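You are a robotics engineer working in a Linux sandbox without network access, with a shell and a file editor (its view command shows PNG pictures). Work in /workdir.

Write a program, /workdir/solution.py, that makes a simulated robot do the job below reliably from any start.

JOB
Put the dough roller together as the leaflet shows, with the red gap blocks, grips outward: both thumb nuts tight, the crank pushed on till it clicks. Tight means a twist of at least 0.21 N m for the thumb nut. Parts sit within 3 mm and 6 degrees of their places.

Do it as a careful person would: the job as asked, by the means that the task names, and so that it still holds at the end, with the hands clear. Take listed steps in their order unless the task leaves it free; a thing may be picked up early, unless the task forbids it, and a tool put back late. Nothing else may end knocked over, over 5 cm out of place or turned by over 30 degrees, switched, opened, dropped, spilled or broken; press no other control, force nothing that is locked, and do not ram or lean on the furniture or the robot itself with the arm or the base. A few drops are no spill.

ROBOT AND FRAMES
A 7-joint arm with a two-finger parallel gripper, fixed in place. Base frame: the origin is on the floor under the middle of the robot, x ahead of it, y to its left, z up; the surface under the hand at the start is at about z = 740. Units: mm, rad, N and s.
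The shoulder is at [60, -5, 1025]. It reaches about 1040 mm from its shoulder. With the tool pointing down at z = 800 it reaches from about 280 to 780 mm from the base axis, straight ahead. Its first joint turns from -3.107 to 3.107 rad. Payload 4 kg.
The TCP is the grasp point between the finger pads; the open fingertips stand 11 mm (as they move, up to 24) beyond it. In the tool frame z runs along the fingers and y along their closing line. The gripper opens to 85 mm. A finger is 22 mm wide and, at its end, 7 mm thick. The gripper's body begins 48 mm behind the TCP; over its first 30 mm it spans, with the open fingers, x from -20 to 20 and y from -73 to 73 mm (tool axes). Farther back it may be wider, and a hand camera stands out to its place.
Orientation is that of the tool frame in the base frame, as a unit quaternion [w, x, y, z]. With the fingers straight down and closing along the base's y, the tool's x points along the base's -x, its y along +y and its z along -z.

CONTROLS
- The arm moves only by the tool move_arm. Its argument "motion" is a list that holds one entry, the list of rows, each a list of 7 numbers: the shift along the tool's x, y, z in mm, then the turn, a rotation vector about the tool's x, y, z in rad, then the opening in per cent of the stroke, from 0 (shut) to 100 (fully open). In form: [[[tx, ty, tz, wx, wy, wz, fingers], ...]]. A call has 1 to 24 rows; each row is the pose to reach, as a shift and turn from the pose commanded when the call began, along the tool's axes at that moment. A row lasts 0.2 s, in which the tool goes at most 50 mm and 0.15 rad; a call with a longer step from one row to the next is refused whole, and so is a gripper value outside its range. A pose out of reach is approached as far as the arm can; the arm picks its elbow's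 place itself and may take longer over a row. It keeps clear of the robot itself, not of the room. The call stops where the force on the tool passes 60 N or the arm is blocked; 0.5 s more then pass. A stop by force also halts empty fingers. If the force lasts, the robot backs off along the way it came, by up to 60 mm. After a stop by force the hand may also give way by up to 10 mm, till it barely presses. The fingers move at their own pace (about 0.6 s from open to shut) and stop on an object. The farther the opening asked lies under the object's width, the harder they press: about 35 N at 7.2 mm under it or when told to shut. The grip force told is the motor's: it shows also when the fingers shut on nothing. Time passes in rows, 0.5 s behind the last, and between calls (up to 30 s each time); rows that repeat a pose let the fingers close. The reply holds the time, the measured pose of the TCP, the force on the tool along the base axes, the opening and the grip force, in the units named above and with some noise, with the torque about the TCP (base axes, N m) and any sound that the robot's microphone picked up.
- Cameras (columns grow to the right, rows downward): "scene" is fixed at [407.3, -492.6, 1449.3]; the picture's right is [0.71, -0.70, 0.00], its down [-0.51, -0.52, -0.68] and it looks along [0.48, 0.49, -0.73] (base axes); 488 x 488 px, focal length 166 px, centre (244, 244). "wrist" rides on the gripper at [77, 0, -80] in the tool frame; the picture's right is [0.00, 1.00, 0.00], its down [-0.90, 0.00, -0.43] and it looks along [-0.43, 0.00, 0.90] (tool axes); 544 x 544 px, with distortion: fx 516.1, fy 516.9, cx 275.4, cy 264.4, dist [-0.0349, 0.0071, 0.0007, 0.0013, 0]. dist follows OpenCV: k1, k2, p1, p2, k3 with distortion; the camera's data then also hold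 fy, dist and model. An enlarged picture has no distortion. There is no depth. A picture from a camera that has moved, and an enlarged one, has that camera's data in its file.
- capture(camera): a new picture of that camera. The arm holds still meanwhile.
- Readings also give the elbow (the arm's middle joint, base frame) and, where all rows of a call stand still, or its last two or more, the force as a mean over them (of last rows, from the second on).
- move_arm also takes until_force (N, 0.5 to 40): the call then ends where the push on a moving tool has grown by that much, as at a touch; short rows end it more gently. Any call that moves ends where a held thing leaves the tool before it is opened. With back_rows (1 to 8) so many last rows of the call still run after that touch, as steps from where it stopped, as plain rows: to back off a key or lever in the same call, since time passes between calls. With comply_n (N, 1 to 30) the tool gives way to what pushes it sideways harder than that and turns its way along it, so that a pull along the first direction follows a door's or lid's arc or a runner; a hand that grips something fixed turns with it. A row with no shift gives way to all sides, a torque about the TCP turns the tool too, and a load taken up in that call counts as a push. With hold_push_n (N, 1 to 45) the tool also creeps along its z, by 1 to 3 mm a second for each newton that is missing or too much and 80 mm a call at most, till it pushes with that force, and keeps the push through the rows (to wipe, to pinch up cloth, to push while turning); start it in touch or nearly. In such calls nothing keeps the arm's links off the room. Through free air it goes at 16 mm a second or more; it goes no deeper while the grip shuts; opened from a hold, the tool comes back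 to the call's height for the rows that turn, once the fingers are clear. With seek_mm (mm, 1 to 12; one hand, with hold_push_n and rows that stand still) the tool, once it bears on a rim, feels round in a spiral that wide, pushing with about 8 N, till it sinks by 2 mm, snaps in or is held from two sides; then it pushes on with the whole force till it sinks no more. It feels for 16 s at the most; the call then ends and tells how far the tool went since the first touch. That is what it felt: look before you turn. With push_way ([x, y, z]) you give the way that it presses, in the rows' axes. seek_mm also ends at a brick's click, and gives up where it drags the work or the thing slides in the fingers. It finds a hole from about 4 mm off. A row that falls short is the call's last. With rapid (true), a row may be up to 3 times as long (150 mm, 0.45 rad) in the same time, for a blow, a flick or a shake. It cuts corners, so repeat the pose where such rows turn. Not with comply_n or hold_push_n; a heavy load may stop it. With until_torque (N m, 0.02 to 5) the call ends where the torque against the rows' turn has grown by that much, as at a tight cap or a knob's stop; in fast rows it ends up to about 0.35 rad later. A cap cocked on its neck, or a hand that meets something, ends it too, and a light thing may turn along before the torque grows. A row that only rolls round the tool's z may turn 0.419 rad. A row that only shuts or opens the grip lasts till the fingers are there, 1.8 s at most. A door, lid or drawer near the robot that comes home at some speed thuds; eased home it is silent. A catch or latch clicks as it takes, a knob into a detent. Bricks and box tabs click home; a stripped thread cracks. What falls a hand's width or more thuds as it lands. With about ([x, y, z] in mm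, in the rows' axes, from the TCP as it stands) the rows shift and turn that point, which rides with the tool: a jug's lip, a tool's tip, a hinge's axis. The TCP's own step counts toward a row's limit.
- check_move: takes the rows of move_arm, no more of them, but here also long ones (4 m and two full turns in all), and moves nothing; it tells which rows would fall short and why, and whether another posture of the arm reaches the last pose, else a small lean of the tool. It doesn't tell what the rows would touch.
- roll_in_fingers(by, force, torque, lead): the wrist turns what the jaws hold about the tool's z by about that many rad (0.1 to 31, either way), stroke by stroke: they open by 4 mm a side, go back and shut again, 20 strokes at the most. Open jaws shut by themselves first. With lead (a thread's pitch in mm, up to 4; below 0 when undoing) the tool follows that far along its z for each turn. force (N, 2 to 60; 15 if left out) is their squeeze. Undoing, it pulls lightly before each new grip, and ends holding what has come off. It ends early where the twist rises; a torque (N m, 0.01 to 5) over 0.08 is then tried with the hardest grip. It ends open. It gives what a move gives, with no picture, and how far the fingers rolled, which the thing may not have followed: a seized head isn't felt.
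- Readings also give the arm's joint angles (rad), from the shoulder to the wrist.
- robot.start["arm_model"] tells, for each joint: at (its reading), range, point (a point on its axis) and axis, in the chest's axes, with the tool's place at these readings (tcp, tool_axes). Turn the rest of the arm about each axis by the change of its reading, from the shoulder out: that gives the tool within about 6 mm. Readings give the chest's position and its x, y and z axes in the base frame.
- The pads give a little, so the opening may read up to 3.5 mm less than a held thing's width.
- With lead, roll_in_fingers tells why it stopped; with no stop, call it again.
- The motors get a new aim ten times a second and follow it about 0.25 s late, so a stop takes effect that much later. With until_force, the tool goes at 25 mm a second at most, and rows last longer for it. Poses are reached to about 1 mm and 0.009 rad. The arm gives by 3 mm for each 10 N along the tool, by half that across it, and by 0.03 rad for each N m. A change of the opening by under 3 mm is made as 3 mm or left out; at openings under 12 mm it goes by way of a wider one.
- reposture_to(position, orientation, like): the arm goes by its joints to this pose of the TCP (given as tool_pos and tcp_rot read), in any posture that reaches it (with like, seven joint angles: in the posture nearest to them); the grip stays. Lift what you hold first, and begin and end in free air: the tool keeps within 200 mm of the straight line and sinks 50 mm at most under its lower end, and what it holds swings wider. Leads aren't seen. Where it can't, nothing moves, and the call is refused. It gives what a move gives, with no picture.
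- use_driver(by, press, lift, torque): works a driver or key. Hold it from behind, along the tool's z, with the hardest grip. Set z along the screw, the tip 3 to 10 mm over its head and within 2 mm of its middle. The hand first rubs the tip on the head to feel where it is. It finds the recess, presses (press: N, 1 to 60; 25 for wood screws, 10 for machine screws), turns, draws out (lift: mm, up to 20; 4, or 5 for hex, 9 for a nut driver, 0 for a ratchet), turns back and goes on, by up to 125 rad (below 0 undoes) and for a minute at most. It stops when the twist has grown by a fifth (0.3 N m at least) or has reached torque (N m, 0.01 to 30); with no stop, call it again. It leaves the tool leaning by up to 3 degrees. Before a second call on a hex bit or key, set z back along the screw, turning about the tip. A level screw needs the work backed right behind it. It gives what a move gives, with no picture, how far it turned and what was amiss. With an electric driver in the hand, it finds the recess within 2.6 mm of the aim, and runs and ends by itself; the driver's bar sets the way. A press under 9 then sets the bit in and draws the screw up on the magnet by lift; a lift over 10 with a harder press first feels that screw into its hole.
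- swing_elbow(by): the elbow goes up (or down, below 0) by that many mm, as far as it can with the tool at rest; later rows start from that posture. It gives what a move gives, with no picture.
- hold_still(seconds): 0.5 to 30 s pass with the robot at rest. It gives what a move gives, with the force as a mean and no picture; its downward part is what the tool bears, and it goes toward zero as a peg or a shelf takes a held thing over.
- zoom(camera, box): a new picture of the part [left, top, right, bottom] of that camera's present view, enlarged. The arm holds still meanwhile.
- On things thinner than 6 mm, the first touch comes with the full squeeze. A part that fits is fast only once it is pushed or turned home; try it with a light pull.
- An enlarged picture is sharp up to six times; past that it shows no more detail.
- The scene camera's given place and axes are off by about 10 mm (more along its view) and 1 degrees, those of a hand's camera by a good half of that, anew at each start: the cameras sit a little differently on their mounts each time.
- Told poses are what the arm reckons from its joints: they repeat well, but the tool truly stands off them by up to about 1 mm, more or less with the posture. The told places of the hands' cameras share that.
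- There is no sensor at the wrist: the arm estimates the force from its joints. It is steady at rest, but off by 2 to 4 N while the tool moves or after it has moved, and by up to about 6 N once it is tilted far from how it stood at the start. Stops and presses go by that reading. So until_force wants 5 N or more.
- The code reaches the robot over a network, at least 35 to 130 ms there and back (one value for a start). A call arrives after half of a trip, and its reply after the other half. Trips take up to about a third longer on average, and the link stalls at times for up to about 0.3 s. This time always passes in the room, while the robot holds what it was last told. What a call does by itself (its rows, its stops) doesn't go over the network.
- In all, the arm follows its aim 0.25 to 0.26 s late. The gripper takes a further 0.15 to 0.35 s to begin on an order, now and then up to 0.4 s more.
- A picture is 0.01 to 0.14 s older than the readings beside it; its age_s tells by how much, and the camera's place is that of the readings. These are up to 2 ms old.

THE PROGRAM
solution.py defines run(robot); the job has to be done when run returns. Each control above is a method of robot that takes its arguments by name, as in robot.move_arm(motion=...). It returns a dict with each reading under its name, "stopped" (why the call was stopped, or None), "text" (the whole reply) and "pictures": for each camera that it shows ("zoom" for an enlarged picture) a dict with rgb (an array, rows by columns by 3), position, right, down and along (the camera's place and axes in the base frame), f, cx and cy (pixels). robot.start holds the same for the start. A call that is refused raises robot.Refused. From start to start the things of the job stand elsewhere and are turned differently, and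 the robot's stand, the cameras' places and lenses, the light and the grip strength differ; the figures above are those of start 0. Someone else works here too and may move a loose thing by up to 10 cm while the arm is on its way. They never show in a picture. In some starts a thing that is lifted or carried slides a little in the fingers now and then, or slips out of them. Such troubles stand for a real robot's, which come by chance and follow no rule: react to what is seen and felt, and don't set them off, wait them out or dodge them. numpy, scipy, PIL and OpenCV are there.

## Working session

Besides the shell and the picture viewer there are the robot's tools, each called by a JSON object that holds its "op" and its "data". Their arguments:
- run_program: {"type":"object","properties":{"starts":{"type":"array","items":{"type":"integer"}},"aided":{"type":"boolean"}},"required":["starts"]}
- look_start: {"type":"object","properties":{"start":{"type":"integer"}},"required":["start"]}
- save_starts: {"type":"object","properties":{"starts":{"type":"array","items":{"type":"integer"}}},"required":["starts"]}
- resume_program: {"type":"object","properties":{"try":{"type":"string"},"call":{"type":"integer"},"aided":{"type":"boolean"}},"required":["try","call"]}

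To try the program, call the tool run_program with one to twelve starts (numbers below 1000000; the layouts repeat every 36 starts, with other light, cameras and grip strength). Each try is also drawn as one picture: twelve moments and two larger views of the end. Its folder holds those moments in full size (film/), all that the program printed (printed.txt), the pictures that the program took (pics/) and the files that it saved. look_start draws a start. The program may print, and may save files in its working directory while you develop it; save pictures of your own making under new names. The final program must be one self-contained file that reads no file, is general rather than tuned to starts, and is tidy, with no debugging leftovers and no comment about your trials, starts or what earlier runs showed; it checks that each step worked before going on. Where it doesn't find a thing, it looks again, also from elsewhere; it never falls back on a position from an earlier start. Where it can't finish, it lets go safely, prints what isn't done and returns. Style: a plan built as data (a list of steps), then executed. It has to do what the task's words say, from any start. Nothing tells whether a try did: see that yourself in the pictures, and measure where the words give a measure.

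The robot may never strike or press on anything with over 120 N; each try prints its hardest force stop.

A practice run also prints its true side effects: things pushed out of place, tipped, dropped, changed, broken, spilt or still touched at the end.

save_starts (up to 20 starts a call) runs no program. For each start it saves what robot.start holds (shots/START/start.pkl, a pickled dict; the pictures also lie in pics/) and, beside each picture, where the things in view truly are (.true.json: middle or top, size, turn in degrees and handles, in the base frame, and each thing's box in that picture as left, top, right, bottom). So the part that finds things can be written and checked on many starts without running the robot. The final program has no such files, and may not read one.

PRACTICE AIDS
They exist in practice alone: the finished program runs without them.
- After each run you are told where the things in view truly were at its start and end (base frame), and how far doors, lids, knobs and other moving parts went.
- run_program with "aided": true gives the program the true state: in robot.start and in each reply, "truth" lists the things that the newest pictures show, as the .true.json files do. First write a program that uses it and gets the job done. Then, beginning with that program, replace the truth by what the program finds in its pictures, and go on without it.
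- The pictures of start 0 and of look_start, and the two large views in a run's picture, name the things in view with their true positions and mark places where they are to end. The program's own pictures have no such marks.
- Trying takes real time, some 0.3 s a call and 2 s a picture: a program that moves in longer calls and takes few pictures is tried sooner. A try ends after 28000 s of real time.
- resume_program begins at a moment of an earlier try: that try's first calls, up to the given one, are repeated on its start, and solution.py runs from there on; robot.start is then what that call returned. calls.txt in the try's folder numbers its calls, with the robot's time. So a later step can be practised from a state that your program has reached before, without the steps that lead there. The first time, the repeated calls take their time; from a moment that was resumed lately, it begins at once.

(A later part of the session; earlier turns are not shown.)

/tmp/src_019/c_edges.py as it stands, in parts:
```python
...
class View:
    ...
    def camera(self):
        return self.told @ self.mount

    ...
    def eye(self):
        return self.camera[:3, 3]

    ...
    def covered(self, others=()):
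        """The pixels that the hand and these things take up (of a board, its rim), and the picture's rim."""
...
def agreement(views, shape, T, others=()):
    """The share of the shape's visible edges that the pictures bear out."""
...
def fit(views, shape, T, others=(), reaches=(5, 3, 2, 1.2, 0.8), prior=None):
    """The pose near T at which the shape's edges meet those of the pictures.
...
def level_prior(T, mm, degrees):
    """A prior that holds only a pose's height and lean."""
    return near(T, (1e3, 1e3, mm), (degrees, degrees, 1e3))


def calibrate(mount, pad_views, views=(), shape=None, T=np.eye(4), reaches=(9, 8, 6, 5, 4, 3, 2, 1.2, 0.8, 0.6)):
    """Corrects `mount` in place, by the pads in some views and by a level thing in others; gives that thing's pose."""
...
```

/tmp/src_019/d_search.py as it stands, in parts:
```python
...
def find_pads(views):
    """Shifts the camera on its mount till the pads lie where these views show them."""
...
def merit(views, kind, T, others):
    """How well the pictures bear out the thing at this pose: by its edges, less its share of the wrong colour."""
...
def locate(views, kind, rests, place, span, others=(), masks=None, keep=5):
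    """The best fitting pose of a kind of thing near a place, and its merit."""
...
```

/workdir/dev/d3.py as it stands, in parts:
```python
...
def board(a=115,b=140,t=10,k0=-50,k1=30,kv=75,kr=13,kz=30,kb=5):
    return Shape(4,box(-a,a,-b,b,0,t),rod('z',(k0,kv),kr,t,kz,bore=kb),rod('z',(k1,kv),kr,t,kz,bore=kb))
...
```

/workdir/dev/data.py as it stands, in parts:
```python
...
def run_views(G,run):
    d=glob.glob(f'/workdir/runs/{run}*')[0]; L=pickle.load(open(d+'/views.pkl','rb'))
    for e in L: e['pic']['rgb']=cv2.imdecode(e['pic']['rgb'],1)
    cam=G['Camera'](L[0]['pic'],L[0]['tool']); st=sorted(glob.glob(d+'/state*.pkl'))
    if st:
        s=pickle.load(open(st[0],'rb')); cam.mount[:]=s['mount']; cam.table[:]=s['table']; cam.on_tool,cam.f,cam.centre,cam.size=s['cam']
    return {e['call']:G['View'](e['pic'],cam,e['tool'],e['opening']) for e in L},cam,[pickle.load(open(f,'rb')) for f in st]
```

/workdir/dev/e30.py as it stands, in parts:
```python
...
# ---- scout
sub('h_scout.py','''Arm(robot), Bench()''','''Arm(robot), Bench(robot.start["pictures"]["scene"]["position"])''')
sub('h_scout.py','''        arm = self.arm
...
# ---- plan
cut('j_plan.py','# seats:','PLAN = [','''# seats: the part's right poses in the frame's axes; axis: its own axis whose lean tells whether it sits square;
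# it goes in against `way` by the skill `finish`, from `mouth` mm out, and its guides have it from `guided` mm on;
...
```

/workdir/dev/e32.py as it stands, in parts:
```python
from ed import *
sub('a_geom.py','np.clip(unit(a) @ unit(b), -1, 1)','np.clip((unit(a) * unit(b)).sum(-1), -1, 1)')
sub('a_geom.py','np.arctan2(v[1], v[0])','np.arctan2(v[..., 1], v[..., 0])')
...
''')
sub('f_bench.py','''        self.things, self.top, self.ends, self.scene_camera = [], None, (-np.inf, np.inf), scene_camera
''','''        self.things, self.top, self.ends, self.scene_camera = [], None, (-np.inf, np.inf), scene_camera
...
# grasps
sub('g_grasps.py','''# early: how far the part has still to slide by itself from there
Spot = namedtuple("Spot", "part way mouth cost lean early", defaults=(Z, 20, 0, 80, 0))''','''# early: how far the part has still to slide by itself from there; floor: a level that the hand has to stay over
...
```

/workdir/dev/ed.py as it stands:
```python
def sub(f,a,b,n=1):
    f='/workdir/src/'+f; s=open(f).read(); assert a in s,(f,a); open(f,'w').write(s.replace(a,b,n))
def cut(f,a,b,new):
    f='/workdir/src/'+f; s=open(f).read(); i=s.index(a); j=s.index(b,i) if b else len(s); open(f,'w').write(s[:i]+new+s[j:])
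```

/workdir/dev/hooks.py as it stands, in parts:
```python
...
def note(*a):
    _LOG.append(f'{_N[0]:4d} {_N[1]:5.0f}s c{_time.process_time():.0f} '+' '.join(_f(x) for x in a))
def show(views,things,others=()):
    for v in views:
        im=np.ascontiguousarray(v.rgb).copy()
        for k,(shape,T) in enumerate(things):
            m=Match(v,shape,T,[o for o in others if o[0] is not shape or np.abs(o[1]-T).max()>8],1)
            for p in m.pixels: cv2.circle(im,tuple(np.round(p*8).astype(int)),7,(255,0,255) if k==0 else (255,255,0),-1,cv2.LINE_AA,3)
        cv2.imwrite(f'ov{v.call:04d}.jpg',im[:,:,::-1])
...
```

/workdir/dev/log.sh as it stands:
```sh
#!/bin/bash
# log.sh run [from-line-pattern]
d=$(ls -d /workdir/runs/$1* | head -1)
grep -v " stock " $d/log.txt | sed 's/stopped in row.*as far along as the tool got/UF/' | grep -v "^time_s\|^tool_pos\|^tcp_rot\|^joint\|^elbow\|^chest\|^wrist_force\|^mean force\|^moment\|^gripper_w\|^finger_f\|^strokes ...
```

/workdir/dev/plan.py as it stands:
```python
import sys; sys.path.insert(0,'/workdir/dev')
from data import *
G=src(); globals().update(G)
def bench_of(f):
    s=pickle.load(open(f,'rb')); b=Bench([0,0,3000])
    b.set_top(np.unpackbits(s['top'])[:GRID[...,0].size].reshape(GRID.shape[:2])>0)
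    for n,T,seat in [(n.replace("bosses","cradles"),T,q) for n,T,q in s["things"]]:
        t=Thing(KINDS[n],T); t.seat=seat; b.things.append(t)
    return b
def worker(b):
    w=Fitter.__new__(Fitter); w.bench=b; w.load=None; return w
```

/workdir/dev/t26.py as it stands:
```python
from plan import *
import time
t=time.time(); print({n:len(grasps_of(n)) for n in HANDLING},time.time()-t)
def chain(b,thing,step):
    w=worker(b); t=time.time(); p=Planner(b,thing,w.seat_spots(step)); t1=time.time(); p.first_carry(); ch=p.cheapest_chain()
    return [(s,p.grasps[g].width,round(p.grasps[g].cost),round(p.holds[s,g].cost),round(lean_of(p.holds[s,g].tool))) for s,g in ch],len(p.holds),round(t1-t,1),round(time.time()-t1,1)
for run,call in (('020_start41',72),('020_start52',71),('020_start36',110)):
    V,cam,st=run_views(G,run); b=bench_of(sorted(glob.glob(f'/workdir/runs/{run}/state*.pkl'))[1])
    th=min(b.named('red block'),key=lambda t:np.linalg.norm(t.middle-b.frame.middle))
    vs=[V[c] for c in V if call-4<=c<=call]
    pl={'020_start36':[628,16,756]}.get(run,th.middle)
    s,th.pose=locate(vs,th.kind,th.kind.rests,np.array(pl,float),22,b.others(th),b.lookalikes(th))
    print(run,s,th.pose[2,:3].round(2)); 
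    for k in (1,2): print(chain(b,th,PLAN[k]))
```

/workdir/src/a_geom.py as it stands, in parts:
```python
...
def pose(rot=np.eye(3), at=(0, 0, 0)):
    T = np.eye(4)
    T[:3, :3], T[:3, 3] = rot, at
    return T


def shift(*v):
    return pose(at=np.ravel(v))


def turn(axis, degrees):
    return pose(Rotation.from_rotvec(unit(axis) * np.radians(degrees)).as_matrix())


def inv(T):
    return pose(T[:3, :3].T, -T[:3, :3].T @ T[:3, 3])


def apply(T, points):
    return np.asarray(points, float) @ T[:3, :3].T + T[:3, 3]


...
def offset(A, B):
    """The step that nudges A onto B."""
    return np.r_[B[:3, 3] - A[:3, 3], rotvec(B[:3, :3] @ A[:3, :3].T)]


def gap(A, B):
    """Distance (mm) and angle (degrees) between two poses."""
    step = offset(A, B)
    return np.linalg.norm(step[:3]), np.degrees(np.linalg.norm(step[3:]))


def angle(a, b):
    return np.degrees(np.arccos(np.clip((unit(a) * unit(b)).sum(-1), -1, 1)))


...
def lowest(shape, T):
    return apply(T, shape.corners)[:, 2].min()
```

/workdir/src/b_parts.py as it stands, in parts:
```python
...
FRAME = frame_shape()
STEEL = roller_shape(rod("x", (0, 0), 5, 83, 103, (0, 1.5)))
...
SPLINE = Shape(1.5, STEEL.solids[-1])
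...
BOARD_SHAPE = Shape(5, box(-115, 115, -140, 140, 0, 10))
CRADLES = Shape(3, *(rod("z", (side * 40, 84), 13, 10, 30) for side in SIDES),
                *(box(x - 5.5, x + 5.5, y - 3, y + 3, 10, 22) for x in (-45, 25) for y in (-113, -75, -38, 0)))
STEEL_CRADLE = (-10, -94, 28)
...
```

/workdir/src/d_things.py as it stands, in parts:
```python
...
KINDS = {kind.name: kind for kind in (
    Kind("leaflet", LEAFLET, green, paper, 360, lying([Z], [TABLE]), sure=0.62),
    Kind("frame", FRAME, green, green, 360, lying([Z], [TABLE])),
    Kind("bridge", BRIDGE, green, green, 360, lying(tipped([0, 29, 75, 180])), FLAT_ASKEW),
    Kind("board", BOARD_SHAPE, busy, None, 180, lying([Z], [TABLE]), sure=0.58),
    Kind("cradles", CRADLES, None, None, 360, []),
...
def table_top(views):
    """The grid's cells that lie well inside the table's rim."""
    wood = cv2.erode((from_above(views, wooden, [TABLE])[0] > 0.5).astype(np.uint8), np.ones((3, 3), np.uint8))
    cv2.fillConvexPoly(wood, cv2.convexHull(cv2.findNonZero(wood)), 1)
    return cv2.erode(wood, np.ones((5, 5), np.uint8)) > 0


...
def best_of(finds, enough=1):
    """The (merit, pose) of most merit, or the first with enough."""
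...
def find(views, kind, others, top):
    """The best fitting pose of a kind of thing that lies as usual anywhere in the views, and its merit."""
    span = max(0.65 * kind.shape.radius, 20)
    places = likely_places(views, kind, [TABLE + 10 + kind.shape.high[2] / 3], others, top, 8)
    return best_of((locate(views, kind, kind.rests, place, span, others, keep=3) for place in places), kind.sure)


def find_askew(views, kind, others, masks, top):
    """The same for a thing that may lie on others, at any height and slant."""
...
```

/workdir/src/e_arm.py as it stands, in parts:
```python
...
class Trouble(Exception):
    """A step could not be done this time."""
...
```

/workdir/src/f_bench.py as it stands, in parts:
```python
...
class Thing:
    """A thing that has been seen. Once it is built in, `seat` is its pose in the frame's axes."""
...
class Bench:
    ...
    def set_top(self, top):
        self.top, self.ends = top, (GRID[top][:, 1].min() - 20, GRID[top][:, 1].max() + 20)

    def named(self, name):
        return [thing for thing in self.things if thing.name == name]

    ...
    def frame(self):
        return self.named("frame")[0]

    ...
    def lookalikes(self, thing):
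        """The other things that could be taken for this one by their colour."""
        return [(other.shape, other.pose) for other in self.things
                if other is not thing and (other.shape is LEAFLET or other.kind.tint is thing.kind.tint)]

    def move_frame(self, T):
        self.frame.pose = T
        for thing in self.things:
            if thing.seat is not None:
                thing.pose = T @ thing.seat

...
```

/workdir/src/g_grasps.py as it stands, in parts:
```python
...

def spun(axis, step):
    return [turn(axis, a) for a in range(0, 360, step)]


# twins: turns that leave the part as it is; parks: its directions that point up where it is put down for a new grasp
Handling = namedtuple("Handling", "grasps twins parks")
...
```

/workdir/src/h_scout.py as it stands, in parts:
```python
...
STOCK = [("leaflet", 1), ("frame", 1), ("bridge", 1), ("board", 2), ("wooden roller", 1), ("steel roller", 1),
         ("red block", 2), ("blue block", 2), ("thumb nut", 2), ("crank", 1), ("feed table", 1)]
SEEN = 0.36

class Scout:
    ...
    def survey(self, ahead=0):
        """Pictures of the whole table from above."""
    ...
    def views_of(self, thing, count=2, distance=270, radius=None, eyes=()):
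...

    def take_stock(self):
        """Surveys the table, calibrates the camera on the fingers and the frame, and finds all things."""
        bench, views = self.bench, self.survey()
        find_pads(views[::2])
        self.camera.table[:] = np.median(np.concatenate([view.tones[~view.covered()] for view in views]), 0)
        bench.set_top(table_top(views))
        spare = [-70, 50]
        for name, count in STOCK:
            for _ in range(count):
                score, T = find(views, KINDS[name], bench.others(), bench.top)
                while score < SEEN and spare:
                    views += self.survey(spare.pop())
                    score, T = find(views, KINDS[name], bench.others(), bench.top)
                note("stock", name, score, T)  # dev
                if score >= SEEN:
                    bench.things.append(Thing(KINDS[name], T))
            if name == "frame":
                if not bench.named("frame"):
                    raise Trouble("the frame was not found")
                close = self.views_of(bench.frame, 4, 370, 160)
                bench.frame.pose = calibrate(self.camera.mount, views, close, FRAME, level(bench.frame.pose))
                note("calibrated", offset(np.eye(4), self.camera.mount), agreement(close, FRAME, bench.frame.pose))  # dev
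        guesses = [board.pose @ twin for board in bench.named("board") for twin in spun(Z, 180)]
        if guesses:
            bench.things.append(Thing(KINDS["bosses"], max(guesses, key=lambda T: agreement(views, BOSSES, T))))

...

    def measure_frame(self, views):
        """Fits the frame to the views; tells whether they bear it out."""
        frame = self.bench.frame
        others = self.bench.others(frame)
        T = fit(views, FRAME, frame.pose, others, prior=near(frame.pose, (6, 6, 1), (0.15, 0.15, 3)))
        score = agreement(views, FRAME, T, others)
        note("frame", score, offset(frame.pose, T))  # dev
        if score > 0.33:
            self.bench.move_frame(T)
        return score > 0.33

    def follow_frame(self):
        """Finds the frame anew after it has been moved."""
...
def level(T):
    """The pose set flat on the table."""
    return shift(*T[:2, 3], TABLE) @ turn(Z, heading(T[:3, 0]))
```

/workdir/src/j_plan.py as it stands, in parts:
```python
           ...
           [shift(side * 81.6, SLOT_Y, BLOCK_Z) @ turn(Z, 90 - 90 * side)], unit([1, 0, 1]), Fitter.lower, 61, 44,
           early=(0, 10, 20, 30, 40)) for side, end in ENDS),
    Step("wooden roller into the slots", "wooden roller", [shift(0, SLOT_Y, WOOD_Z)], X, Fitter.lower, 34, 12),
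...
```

```bash
cd /workdir && W=200 dev/log.sh 020_start38 | tail -n 75
```

```text
 260   556s c121 rolled 1.98 time_s: 555.7
fingers rolled: 5.515
stopped: the twist at the wrist rose to the torque asked for
 269   566s c121 frame 0.66 [-0.6 0.9 -0.3 | -0.0 -0.0 0.0]
 269   566s c121 at seat? thumb nut 0.77 0.29 0.70
 269   566s c121 STEP thumb nut tight on its stud, other side 
 275   572s c123 inspect thumb nut 0.84 <706.9 42.6 739.7 yaw-102 tilt1>
 278   572s c127 plan thumb nut site 1 width 29.50 cost 0.00 5.43 3.41 lean 1.42 0.07 roll -66.41 33.75 early 0 open 47.50 47.50 tries 0
 281   578s c127 before grasp 0.83 [-0.1 -0.0 0.0 | 0.0 -0.0 -0.0]
 285   586s c127 gripped 30.00 43.30 [-0.5 1.5 -0.4] [-1.0 -0.1 0.6 | 0.1 0.1 0.2]
 286   588s c127 lifted 30.00 [0.4 1.2 -1.7]
 291   594s c127 in hand 0.81 [0.2 -0.1 0.1 | -0.1 -0.2 -0.0]
 291   594s c127 frame 0.48 [-0.7 -1.4 0.0 | 0.0 0.0 -0.3]
 293   596s c127 fed in 7.35 [1.0 0.4 1.0] UF
 294   661s c127 rolled 4.16 time_s: 660.7
fingers rolled: 16.755
 295   720s c127 rolled 2.25 time_s: 720.2
fingers rolled: 12.566
 296   772s c127 rolled 2.06 time_s: 771.9
fingers rolled: 8.308
stopped: the twist at the wrist rose to the torque asked for
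 305   780s c127 frame 0.71 [0.5 0.9 0.1 | -0.0 -0.0 0.3]
 305   780s c127 at seat? thumb nut 0.80 0.07 0.59
 305   780s c128 STEP feed table into its sockets 
 311   787s c130 inspect feed table 0.65 <468.3 -424.7 749.3 yaw-170 tilt0>
 314   787s c132 plan feed table site 1 width 4.60 cost 0.80 3.00 2.00 lean 0.21 0.06 roll -38.68 30.77 early 0 open 22.60 22.60 tries 0
 317   796s c132 before grasp 0.73 [-0.0 0.0 -0.1 | -0.1 -0.2 0.1]
 321   803s c132 gripped 4.80 40.50 [0.9 1.5 0.4] [-0.2 -0.3 0.8 | -0.1 -0.0 -0.2]
 322   804s c132 lifted 4.80 [0.7 0.7 -1.3]
 328   812s c132 in hand 0.83 [-0.1 0.0 -0.0 | 0.1 0.2 -0.0]
 328   812s c132 frame 0.16 [0.6 -0.5 0.0 | -0.0 0.0 0.2]
 330   814s c132 fed in -0.50 [-0.7 -0.2 4.8] None
 339   825s c133 frame 0.64 [0.3 -0.1 0.1 | 0.0 -0.0 0.0]
 339   825s c133 at seat? feed table 0.72 -0.32 0.70
 339   825s c133 STEP crank pushed on till it clicks 
 345   833s c134 inspect crank 0.73 <572.3 172.6 760.8 yaw90 tilt1>
 348   833s c145 plan crank site 1 width 21.40 cost 0.00 4.60 3.43 lean 0.70 0.06 roll 68.45 -49.32 early 0 open 39.40 39.40 tries 0
 351   847s c145 before grasp 0.70 [0.4 0.1 -0.0 | 0.0 0.1 -0.1]
 355   854s c145 gripped 22.00 43.20 [1.0 0.7 0.2] [0.5 0.3 -0.9 | -0.4 0.3 -0.2]
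 356   855s c145 lifted 22.00 [0.8 0.6 -1.7]
 359   858s c145 TROUBLE stopped in row 7: the held thing left the tool <557.1 119.6 852.6 yaw60 tilt179>
 368   868s c146 inspect crank 0.04 <600.4 115.2 750.4 yaw180 tilt1>
 377   877s c148 find again crank 0.69 <455.8 122.9 760.2 yaw86 tilt178>
 383   884s c149 inspect crank 0.73 <456.1 122.7 760.8 yaw86 tilt179>
 386   884s c159 plan crank site 1 width 21.40 cost 0.00 3.98 5.21 lean 0.73 30.05 roll 68.25 -29.67 early 0 open 39.40 39.40 tries 0
 389   898s c159 before grasp 0.73 [0.6 -0.1 -0.0 | 0.0 -0.0 -0.1]
 393   904s c159 gripped 22.00 42.60 [0.6 0.3 0.6] [0.0 -0.2 -0.8 | -0.3 -0.3 -0.2]
 394   906s c159 lifted 22.00 [0.3 1.1 -1.5]
 400   914s c159 in hand 0.64 [-0.6 0.3 0.1 | 0.1 0.5 0.9]
 400   914s c159 frame 0.04 [-1.0 1.2 0.0 | -0.0 -0.0 0.4]
 402   917s c159 fed in 12.67 [0.1 0.3 -1.7] UF
 404   918s c159 in hand 0.63 [-0.2 -0.1 -0.0 | -0.0 1.0 -0.1]
 406   920s c159 fed in 14.88 [-0.4 -0.5 -1.7] UF
 408   921s c160 in hand 0.63 [0.0 -0.0 0.2 | 0.1 0.5 0.0]
 410   924s c160 SOUND ['heard: snap']
 410   924s c160 fed in -0.78 [3.3 -2.4 -4.3] None
 410   924s c160 pushed ['heard: snap']
 420   936s c160 frame 0.64 [0.2 1.4 0.1 | 0.0 0.0 -0.3]
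 420   936s c163 at seat? crank 0.72 0.30 0.48
 420   936s c163 STEP crank's handle straight down 
 420   936s c163 crank off -54.02
 420   936s c166 swing 54.02 33.00 0.00 [4.4, 4.7, 8.0] [31, 33, 41]
 423   944s c166 before grasp 0.66 [-0.3 -0.1 0.1 | -0.3 0.2 -0.2]
 427   951s c166 gripped 22.00 42.60 [0.6 1.6 1.2] [-0.6 0.8 0.5 | -0.2 0.1 -0.0]
 428   954s c166 swung [1.3 1.9 3.2] None
 437   964s c166 frame 0.68 [-0.4 -0.1 -0.2 | 0.0 0.0 0.3]
 437   964s c167 at seat? crank 0.40 0.28 1.32
 437   964s c167 crank off -14.72
 437   964s c167 swing 14.72 14.72 0.00 [5.9, 4.7, 4.9] [33, 33, 34]
 440   968s c167 before grasp 0.37 [-0.3 -0.1 -0.0 | -0.1 0.0 0.1]
 444   975s c167 gripped 21.70 42.30 [0.1 1.4 1.0] [-0.6 0.2 0.0 | -0.3 -0.2 -0.0]
 445   977s c167 swung [1.1 1.5 0.1] None
 454   987s c168 frame 0.64 [0.0 -0.6 0.0 | 0.0 -0.0 -0.1]
 454   987s c168 at seat? crank 0.40 -0.08 0.73
 454   987s c168 crank off 0.10
```

```bash
mkdir -p /tmp/src_021 && cd /workdir && cp src/*.py /tmp/src_021/ && cat > dev/e33.py <<'EOF'
from ed import *
cut('h_scout.py','    def take_stock(self):','    def measure_frame(self',
'''    def stock_up(self, views, stock=STOCK, lost=None):
        """Finds in views of the whole table those things of the stock that aren't known; tells whether all are now."""
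        bench = self.bench
        for name, count in stock:
            while len(bench.named(name)) < count:
                score, T = find(views, KINDS[name], bench.others(lost), bench.top)
                note("stock", name, score, T)  # dev
                if score < SEEN:
                    break
                bench.things.append(Thing(KINDS[name], level(T) if name in ("frame", "board") else T))
        bench.place_cradles()
        return all(len(bench.named(name)) == count for name, count in stock)

    def take_stock(self):
        """Surveys the table, calibrates the camera on the fingers and the frame, and finds all things."""
        bench, views, spare = self.bench, self.survey(), [-70, 50]
        find_pads(views[::2])
        self.camera.table[:] = np.median(np.concatenate([view.tones[~view.covered()] for view in views]), 0)
        bench.set_top(table_top(views))
        while not self.stock_up(views, STOCK[:2]) and spare:
            views += self.survey(spare.pop())
        if not bench.named("frame"):
            raise Trouble("the frame was not found")
        close = self.views_of(bench.frame, 4, 370, 160)
        bench.frame.pose = calibrate(self.camera.mount, views, close, FRAME, bench.frame.pose)
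        note("calibrated", offset(np.eye(4), self.camera.mount), agreement(close, FRAME, bench.frame.pose))  # dev
        while not self.stock_up(views) and spare:
            views += self.survey(spare.pop())

    def review(self, views, lost=None):
        """After something has moved: finds anew what these views of the whole table don't bear out, but for a lost thing."""
        def stands(thing):
            score = merit(views, thing.kind, thing.pose, bench.others(thing, lost))
            note("stands?", thing.name, score)  # dev
            return score > STANDS

        bench = self.bench
        if not stands(bench.frame):
            self.follow_frame()
        bench.things = [thing for thing in bench.things if thing is lost or thing.seat is not None
                        or thing.name in ("frame", "cradles") or stands(thing)]
        self.stock_up(views, lost=lost)

    def find_again(self, thing):
        """Looks for a thing that isn't where it was: all over the table, and from closer where it was."""
        bench, kind, best = self.bench, thing.kind, (0, None)
        close = self.views_of(thing, 3, 400, 1e4)
        wide = self.survey()
        self.review(wide, thing)
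        others = bench.others(thing)
        for looks in (lambda: close, lambda: wide, lambda: self.survey(-70)):
            views = looks()
            best = best_of([best, find(views, kind, others, bench.top)])
            note("find again", thing.name, *best)  # dev
            if best[0] < kind.sure + 0.1:
                best = best_of([best, find_askew(views, kind, others, bench.lookalikes(thing), bench.top)])
                note("find askew", thing.name, *best)  # dev
            if best[0] >= SEEN:
                break
        if best[0] < SEEN / 2:
            raise Trouble(f"the {thing.name} was not found")
        thing.pose = best[1]

    def inspect(self, thing):
        """Measures a loose part from close by."""
        bench, kind = self.bench, thing.kind
        for attempt in range(3):
            views, others, before = self.views_of(thing), bench.others(thing), thing.middle
            rests = [*kind.rests, (thing.pose[2, :3], lowest(kind.shape, thing.pose))]
            score, T = locate(views, kind, rests, before, 22, others, bench.lookalikes(thing))
            note("inspect", thing.name, score, T)  # dev
            if score > 0.4:
                if kind.shape is STEEL:
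                    T = max((T @ twin for twin in spun(Z, 180)), key=lambda U: agreement(views, SPLINE, U, others))
                thing.pose = fit(views, kind.shape, T, others, (2, 1.2, 0.8, 0.6))
                show(views, [(kind.shape, thing.pose)], others)  # dev
                if attempt == 0 and np.linalg.norm((thing.middle - before)[:2]) > 12:
                    self.review(self.survey(), thing)
                return
            self.find_again(thing)
        raise Trouble(f"the {thing.name} could not be made out")

''')
sub('h_scout.py','SEEN = 0.36','SEEN, STANDS = 0.36, 0.25')
sub('f_bench.py','''    def move_frame(self, T):''','''    def place_cradles(self):
        """The cradles are fixed on that board, and that end of it, where the steel roller lies at first."""
        guesses = [board.pose @ twin for board in self.named("board") for twin in spun(Z, 180)]
        if len(guesses) == 4 and self.named("cradles"):
            cradles = self.named("cradles")[0]
            cradles.pose = min(guesses, key=lambda T: sum(gap(T, cradles.pose)))
        elif len(guesses) == 4 and self.named("steel roller"):
            middle = self.named("steel roller")[0].middle
            T = min(guesses, key=lambda T: np.linalg.norm(apply(T, STEEL_CRADLE) - middle))
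            self.things.append(Thing(KINDS["cradles"], T))

    def move_frame(self, T):''')
sub('g_grasps.py','''def spun(axis, step):
    return [turn(axis, a) for a in range(0, 360, step)]


''','')
sub('a_geom.py','''def inv(T):''','''def spun(axis, step):
    return [turn(axis, a) for a in range(0, 360, step)]


def inv(T):''')
EOF
cd dev && python e33.py && cat > t27.py <<'EOF'
from plan import *
import time
# stock from saved surveys; merit of the things as they stand, and when shifted
for run in sys.argv[1:]:
    V,cam,st=run_views(G,run); b=bench_of(sorted(glob.glob(f'/workdir/runs/{run}/state*.pkl'))[0])
    views=list(V.values())[:6]
    b.things=[t for t in b.things if t.name!='cradles']
    for t in b.named('board'): 
        l=level(t.pose); print('board tilt',round(angle(t.pose[:3,2],Z),2),round(t.pose[2,3],1),end='; '); t.pose=l
    b.place_cradles(); c=b.named('cradles')[0]
    gs=[bd.pose@tw for bd in b.named('board') for tw in spun(Z,180)]
    print(run,'anchor',apply(inv(c.pose),b.named('steel roller')[0].middle).round(1),apply(inv(c.pose),b.named('wooden roller')[0].middle).round(1),[round(agreement(views,CRADLES,T,b.others(c)),2) for T in gs],round(agreement(views,CRADLES,c.pose,b.others(c)),2))
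    print('   ',' '.join(f"{t.name[:6]} {merit(views,t.kind,t.pose,b.others(t)):.2f}/{max(merit(views,t.kind,t.pose@shift(d),b.others(t)) for d in ((30,0,0),(0,30,0),(-30,0,0),(0,-30,0))):.2f}" for t in b.things if t is not c))
EOF
python t27.py 020_start36 020_start38 020_start41 020_start43 020_start52 020_start58 019_start0 019_start1 019_start13 019_start15 019_start2 019_start32 019_start4 019_start9
```

```text
board tilt 0.23 738.7; board tilt 1.2 738.6; 020_start36 anchor [-21.2 -95.5  19.6] [-10.6 -19.3  20.3] [np.float64(0.42), np.float64(0.14), np.float64(0.06), np.float64(0.06)] 0.42
    leafle 0.65/0.43 frame 0.55/0.20 bridge 0.70/0.23 board 0.79/0.64 board 0.62/0.36 wooden 0.60/0.34 steel  0.50/0.25 red bl 0.73/0.06 red bl 0.59/0.26 blue b 0.77/0.07 blue b 0.67/0.09 thumb  0.63/0.04 thumb  0.65/0.03 crank 0.69/0.11 feed t 0.62/0.24
board tilt 0.68 738.0; board tilt 0.09 738.6; 020_start38 anchor [-20.2 -94.1  24.6] [-10.3 -19.   23.6] [np.float64(0.42), np.float64(0.15), np.float64(0.06), np.float64(0.06)] 0.42
    leafle 0.56/0.55 frame 0.66/0.25 bridge 0.81/0.30 board 0.71/0.53 board 0.77/0.44 wooden 0.67/0.37 steel  0.55/0.29 red bl 0.74/0.08 red bl 0.73/0.09 blue b 0.71/0.13 blue b 0.73/0.12 thumb  0.84/0.05 thumb  0.67/0.04 crank 0.67/0.11 feed t 0.74/0.38
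board tilt 0.64 738.6; board tilt 0.97 740.3; 020_start41 anchor [-20.2 -94.3  26.1] [-10.5 -19.6  23.5] [np.float64(0.44), np.float64(0.18), np.float64(0.08), np.float64(0.08)] 0.44
    leafle 0.51/0.41 frame 0.56/0.26 bridge 0.70/0.28 board 0.65/0.42 board 0.65/0.39 wooden 0.64/0.35 steel  0.46/0.27 red bl 0.63/0.34 red bl 0.60/0.10 blue b 0.64/0.10 blue b 0.56/0.11 thumb  0.62/0.05 thumb  0.73/0.05 crank 0.56/0.12 feed t 0.77/0.38
board tilt 3.22 742.4; board tilt 2.33 737.9; 020_start43 anchor [  1.2 -92.6  28.1] [ -9.2 -17.7  28. ] [np.float64(0.25), np.float64(0.15), np.float64(0.07), np.float64(0.06)] 0.25
    leafle 0.24/0.13 frame 0.70/0.22 bridge 0.67/0.26 board 0.63/0.49 board 0.54/0.36 wooden 0.63/0.34 steel  0.52/0.26 red bl 0.62/0.32 red bl 0.74/0.12 blue b 0.67/0.07 blue b 0.65/0.08 thumb  0.71/0.05 thumb  0.79/0.06 crank 0.59/0.08 feed t 0.56/0.39
board tilt 0.16 738.0; board tilt 1.43 737.0; 020_start52 anchor [  0.1 -94.1  25.5] [ -9.7 -18.8  25.8] [np.float64(0.38), np.float64(0.12), np.float64(0.06), np.float64(0.07)] 0.38
    leafle 0.51/0.34 frame 0.55/0.19 bridge 0.68/0.25 board 0.66/0.47 board 0.61/0.37 wooden 0.63/0.34 steel  0.47/0.26 red bl 0.67/0.06 red bl 0.77/0.19 blue b 0.66/0.15 blue b 0.75/0.07 thumb  0.65/0.04 thumb  0.84/0.04 crank 0.61/0.09 feed t 0.68/0.33
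board tilt 0.76 738.3; board tilt 0.57 737.9; 020_start58 anchor [  0.4 -94.6  25. ] [ -9.7 -18.8  27.1] [np.float64(0.4), np.float64(0.23), np.float64(0.07), np.float64(0.07)] 0.4
    leafle 0.31/0.31 frame 0.67/0.24 bridge 0.78/0.27 board 0.77/0.59 board 0.70/0.41 wooden 0.63/0.35 steel  0.57/0.27 red bl 0.67/0.31 red bl 0.80/0.07 blue b 0.68/0.09 blue b 0.78/0.09 thumb  0.77/0.07 thumb  0.81/0.06 crank 0.74/0.12 feed t 0.58/0.32
board tilt 0.11 738.8; board tilt 0.59 739.7; 019_start0 anchor [ -0.3 -95.5  22.5] [ -9.8 -19.3  27.5] [np.float64(0.39), np.float64(0.13), np.float64(0.04), np.float64(0.05)] 0.39
    leafle 0.30/0.32 frame 0.42/0.17 bridge 0.67/0.24 board 0.80/0.66 board 0.59/0.36 wooden 0.56/0.24 steel  0.42/0.15 red bl 0.66/0.07 red bl 0.48/0.25 blue b 0.66/0.07 blue b 0.61/0.08 thumb  0.57/0.04 thumb  0.59/0.04 crank 0.65/0.09 feed t 0.54/0.22
board tilt 0.61 737.5; board tilt 1.7 737.1; 019_start1 anchor [  0.4 -94.2  22. ] [ -9.3 -19.4  25.2] [np.float64(0.49), np.float64(0.13), np.float64(0.04), np.float64(0.08)] 0.49
    leafle 0.27/0.16 frame 0.58/0.25 bridge 0.66/0.19 board 0.72/0.51 board 0.60/0.32 wooden 0.58/0.30 steel  0.41/0.23 red bl 0.65/0.09 red bl 0.50/0.15 blue b 0.66/0.10 blue b 0.67/0.08 thumb  0.67/0.03 thumb  0.59/0.04 crank 0.61/0.09 feed t 0.67/0.22
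board tilt 0.56 739.3; board tilt 0.25 739.1; 019_start13 anchor [  0.4 -93.7  25.9] [-10.5 -19.1  23.7] [np.float64(0.06), np.float64(0.16), np.float64(0.05), np.float64(0.05)] 0.16
    leafle 0.50/0.40 frame 0.56/0.19 bridge 0.59/0.20 board 0.74/0.60 board 0.64/0.38 wooden 0.59/0.30 steel  0.56/0.26 red bl 0.68/0.09 red bl 0.65/0.04 blue b 0.56/0.12 blue b 0.55/0.09 thumb  0.70/0.05 thumb  0.64/0.05 crank 0.62/0.13 feed t 0.48/0.29
board tilt 0.17 738.4; board tilt 0.29 738.4; 019_start15 anchor [  0.3 -94.1  26.7] [ -9.6 -18.9  27. ] [np.float64(0.36), np.float64(0.16), np.float64(0.05), np.float64(0.05)] 0.36
    leafle 0.23/0.16 frame 0.55/0.20 bridge 0.69/0.27 board 0.77/0.50 board 0.72/0.42 wooden 0.57/0.31 steel  0.45/0.20 red bl 0.61/0.11 red bl 0.56/0.08 blue b 0.56/0.10 blue b 0.73/0.07 thumb  0.61/0.04 thumb  0.67/0.07 crank 0.62/0.12 feed t 0.72/0.34
board tilt 2.26 741.8; board tilt 0.86 739.8; 019_start2 anchor [  0.3 -94.7  27.7] [ -9.6 -20.   27. ] [np.float64(0.49), np.float64(0.15), np.float64(0.05), np.float64(0.05)] 0.49
    leafle 0.64/0.47 frame 0.53/0.20 bridge 0.70/0.27 board 0.71/0.60 board 0.66/0.36 wooden 0.64/0.32 steel  0.47/0.24 red bl 0.68/0.07 red bl 0.63/0.08 blue b 0.63/0.11 blue b 0.58/0.11 thumb  0.64/0.05 thumb  0.58/0.03 crank 0.56/0.10 feed t 0.61/0.37
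board tilt 0.66 739.3; board tilt 0.78 739.7; 019_start32 anchor [  0.8 -94.3  26.6] [ -9.5 -19.   27.2] [np.float64(0.4), np.float64(0.16), np.float64(0.04), np.float64(0.04)] 0.4
    leafle 0.44/0.29 frame 0.44/0.19 bridge 0.81/0.25 board 0.74/0.49 board 0.66/0.40 wooden 0.57/0.27 steel  0.49/0.21 red bl 0.64/0.12 red bl 0.56/0.06 blue b 0.60/0.09 blue b 0.74/0.07 thumb  0.62/0.07 thumb  0.50/0.03 crank 0.61/0.13 feed t 0.66/0.35
board tilt 0.16 738.2; board tilt 3.36 739.9; 019_start4 anchor [  0.4 -94.1  26.4] [ -9.2 -18.8  24.8] [np.float64(0.43), np.float64(0.15), np.float64(0.09), np.float64(0.11)] 0.43
    leafle 0.19/0.22 frame 0.47/0.20 bridge 0.58/0.22 board 0.77/0.57 board 0.49/0.36 wooden 0.61/0.28 steel  0.51/0.29 red bl 0.55/0.07 red bl 0.65/0.07 blue b 0.61/0.10 blue b 0.61/0.13 thumb  0.60/0.04 thumb  0.61/0.05 crank 0.62/0.07 feed t 0.79/0.38
board tilt 0.42 738.3; board tilt 0.13 739.0; 019_start9 anchor [ -0.7 -95.4  23.3] [-10.2 -19.1  25.2] [np.float64(0.12), np.float64(0.44), np.float64(0.11), np.float64(0.07)] 0.44
    leafle 0.30/0.12 frame 0.68/0.23 bridge 0.70/0.28 board 0.77/0.59 board 0.79/0.51 wooden 0.62/0.33 steel  0.43/0.24 red bl 0.66/0.07 red bl 0.70/0.08 blue b 0.68/0.11 blue b 0.70/0.13 thumb  0.71/0.06 thumb  0.64/0.03 crank 0.66/0.12 feed t 0.75/0.31
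```

```bash
cd /workdir && cat > dev/e34.py <<'EOF'
from ed import *
cut('h_scout.py','    def review(self','    def find_again(self',
'''    def review(self, lost):
        """After a thing has moved: surveys the table, and finds all other loose things anew. Gives the views."""
        bench, views = self.bench, self.survey()
        if agreement(views, FRAME, bench.frame.pose, bench.others(bench.frame)) < 0.3:
            self.follow_frame()
        bench.things = [thing for thing in bench.things
                        if thing is lost or thing.seat is not None or thing.name in ("leaflet", "frame", "cradles")]
        self.stock_up(views, lost=lost)
        return views

''')
sub('h_scout.py','''        wide = self.survey()
        self.review(wide, thing)
''','''        wide = self.review(thing)
''')
sub('h_scout.py','self.review(self.survey(), thing)','self.review(thing)')
sub('h_scout.py','SEEN, STANDS = 0.36, 0.25','SEEN = 0.36')
sub('h_scout.py','''                bench.things.append(Thing(KINDS[name], level(T) if name in ("frame", "board") else T))
''','''                if name == "board":
                    T = fit(views, BOARD_SHAPE, level(T), bench.others(lost), prior=level_prior(level(T), 0.2, 0.05))
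                bench.things.append(Thing(KINDS[name], T))
''')
sub('h_scout.py','calibrate(self.camera.mount, views, close, FRAME, bench.frame.pose)','calibrate(self.camera.mount, views, close, FRAME, level(bench.frame.pose))')
sub('j_plan.py','early=(0, 10, 20, 30, 40))','early=(0, 10, 20, 30, 40), lean=52)')
EOF
cd dev && python e34.py && cat > t27.py <<'EOF'
from plan import *
import time
for run in sys.argv[1:]:
    V,cam,st=run_views(G,run); b=bench_of(sorted(glob.glob(f'/workdir/runs/{run}/state*.pkl'))[0])
    views=list(V.values())[:6]; old=list(b.things)
    b.things=[t for t in b.things if t.name in('leaflet','frame')]
    G['note']=lambda *a:None
    w=worker(b); t=time.time(); ok=w.stock_up(views); c=b.named('cradles')[0]
    print(run,ok,round(time.time()-t),'anchor',apply(inv(c.pose),b.named('wooden roller')[0].middle).round(1),round(agreement(views,CRADLES,c.pose,b.others(c)),2),
      [round(agreement(views,BOARD_SHAPE,x.pose,b.others(x)),2) for x in b.named('board')], gap(c.pose,fit(views,CRADLES,c.pose,b.others(c),prior=level_prior(c.pose,0.2,0.05))))
EOF
python t27.py 020_start36 020_start43 020_start58 019_start13 019_start4; python t26.py
```

```text
020_start36 True 23 anchor [-10.8 -19.2  20.4] 0.44 [np.float64(0.79), np.float64(0.62)] (np.float64(1.1782342926941394), np.float64(0.09601576214598637))
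020_start43 True 22 anchor [ -9.7 -18.5  27.9] 0.38 [np.float64(0.77), np.float64(0.56)] (np.float64(1.4898097801126384), np.float64(0.21406069487826865))
020_start58 True 27 anchor [ -9.7 -18.8  27.2] 0.39 [np.float64(0.78), np.float64(0.7)] (np.float64(1.2869733384339657), np.float64(0.17832861964615473))
019_start13 False 71 anchor [-11.  -19.3  23.8] 0.19 [np.float64(0.78), np.float64(0.65)] (np.float64(0.44009247315752054), np.float64(0.5744204989365559))
019_start4 True 28 anchor [ -9.2 -18.8  25. ] 0.42 [np.float64(0.77), np.float64(0.56)] (np.float64(1.6791368470674253), np.float64(0.06474404744785534))
{'steel roller': 180, 'wooden roller': 180, 'red block': 2180, 'bridge': 336, 'thumb nut': 230, 'feed table': 144, 'crank': 416} 1.5191354751586914
020_start41 0.8027434824068997 [ 0.06  1.   -0.01]
([(0, np.float64(32.0), 35, 11, 31), (78, np.float64(32.0), 35, 12, 60), (78, 14, 0, 2, 10), (1, 14, 0, 5, 10)], 169, 0.3, 0.6)
([(0, np.float64(32.0), 35, 11, 31), (78, np.float64(32.0), 35, 12, 60), (78, 14, 0, 2, 10), (1, 14, 0, 5, 10)], 30, 0.3, 0.2)
020_start52 0.7496268203165388 [-1.   -0.   -0.03]
([(0, np.float64(27.9), 35, 16, 45), (17, np.float64(27.9), 35, 10, 45), (17, np.float64(32.0), 13, 7, 45), (1, np.float64(32.0), 13, 14, 45)], 122, 0.3, 0.5)
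([(0, np.float64(27.9), 35, 16, 45), (17, np.float64(27.9), 35, 10, 45), (17, np.float64(32.0), 13, 7, 45), (1, np.float64(32.0), 13, 14, 45)], 124, 0.3, 0.5)
020_start36 0.7548985824568993 [ 1.   -0.01 -0.01]
([(0, np.float64(14.0), 15, 3, 1), (73, np.float64(14.0), 15, 2, 0), (73, 14, 0, 8, 50), (1, 14, 0, 6, 40)], 56, 0.3, 0.1)
([(0, np.float64(14.0), 15, 3, 1), (37, np.float64(14.0), 15, 2, 0), (37, 14, 0, 6, 40), (1, 14, 0, 8, 50)], 54, 0.3, 0.1)
```

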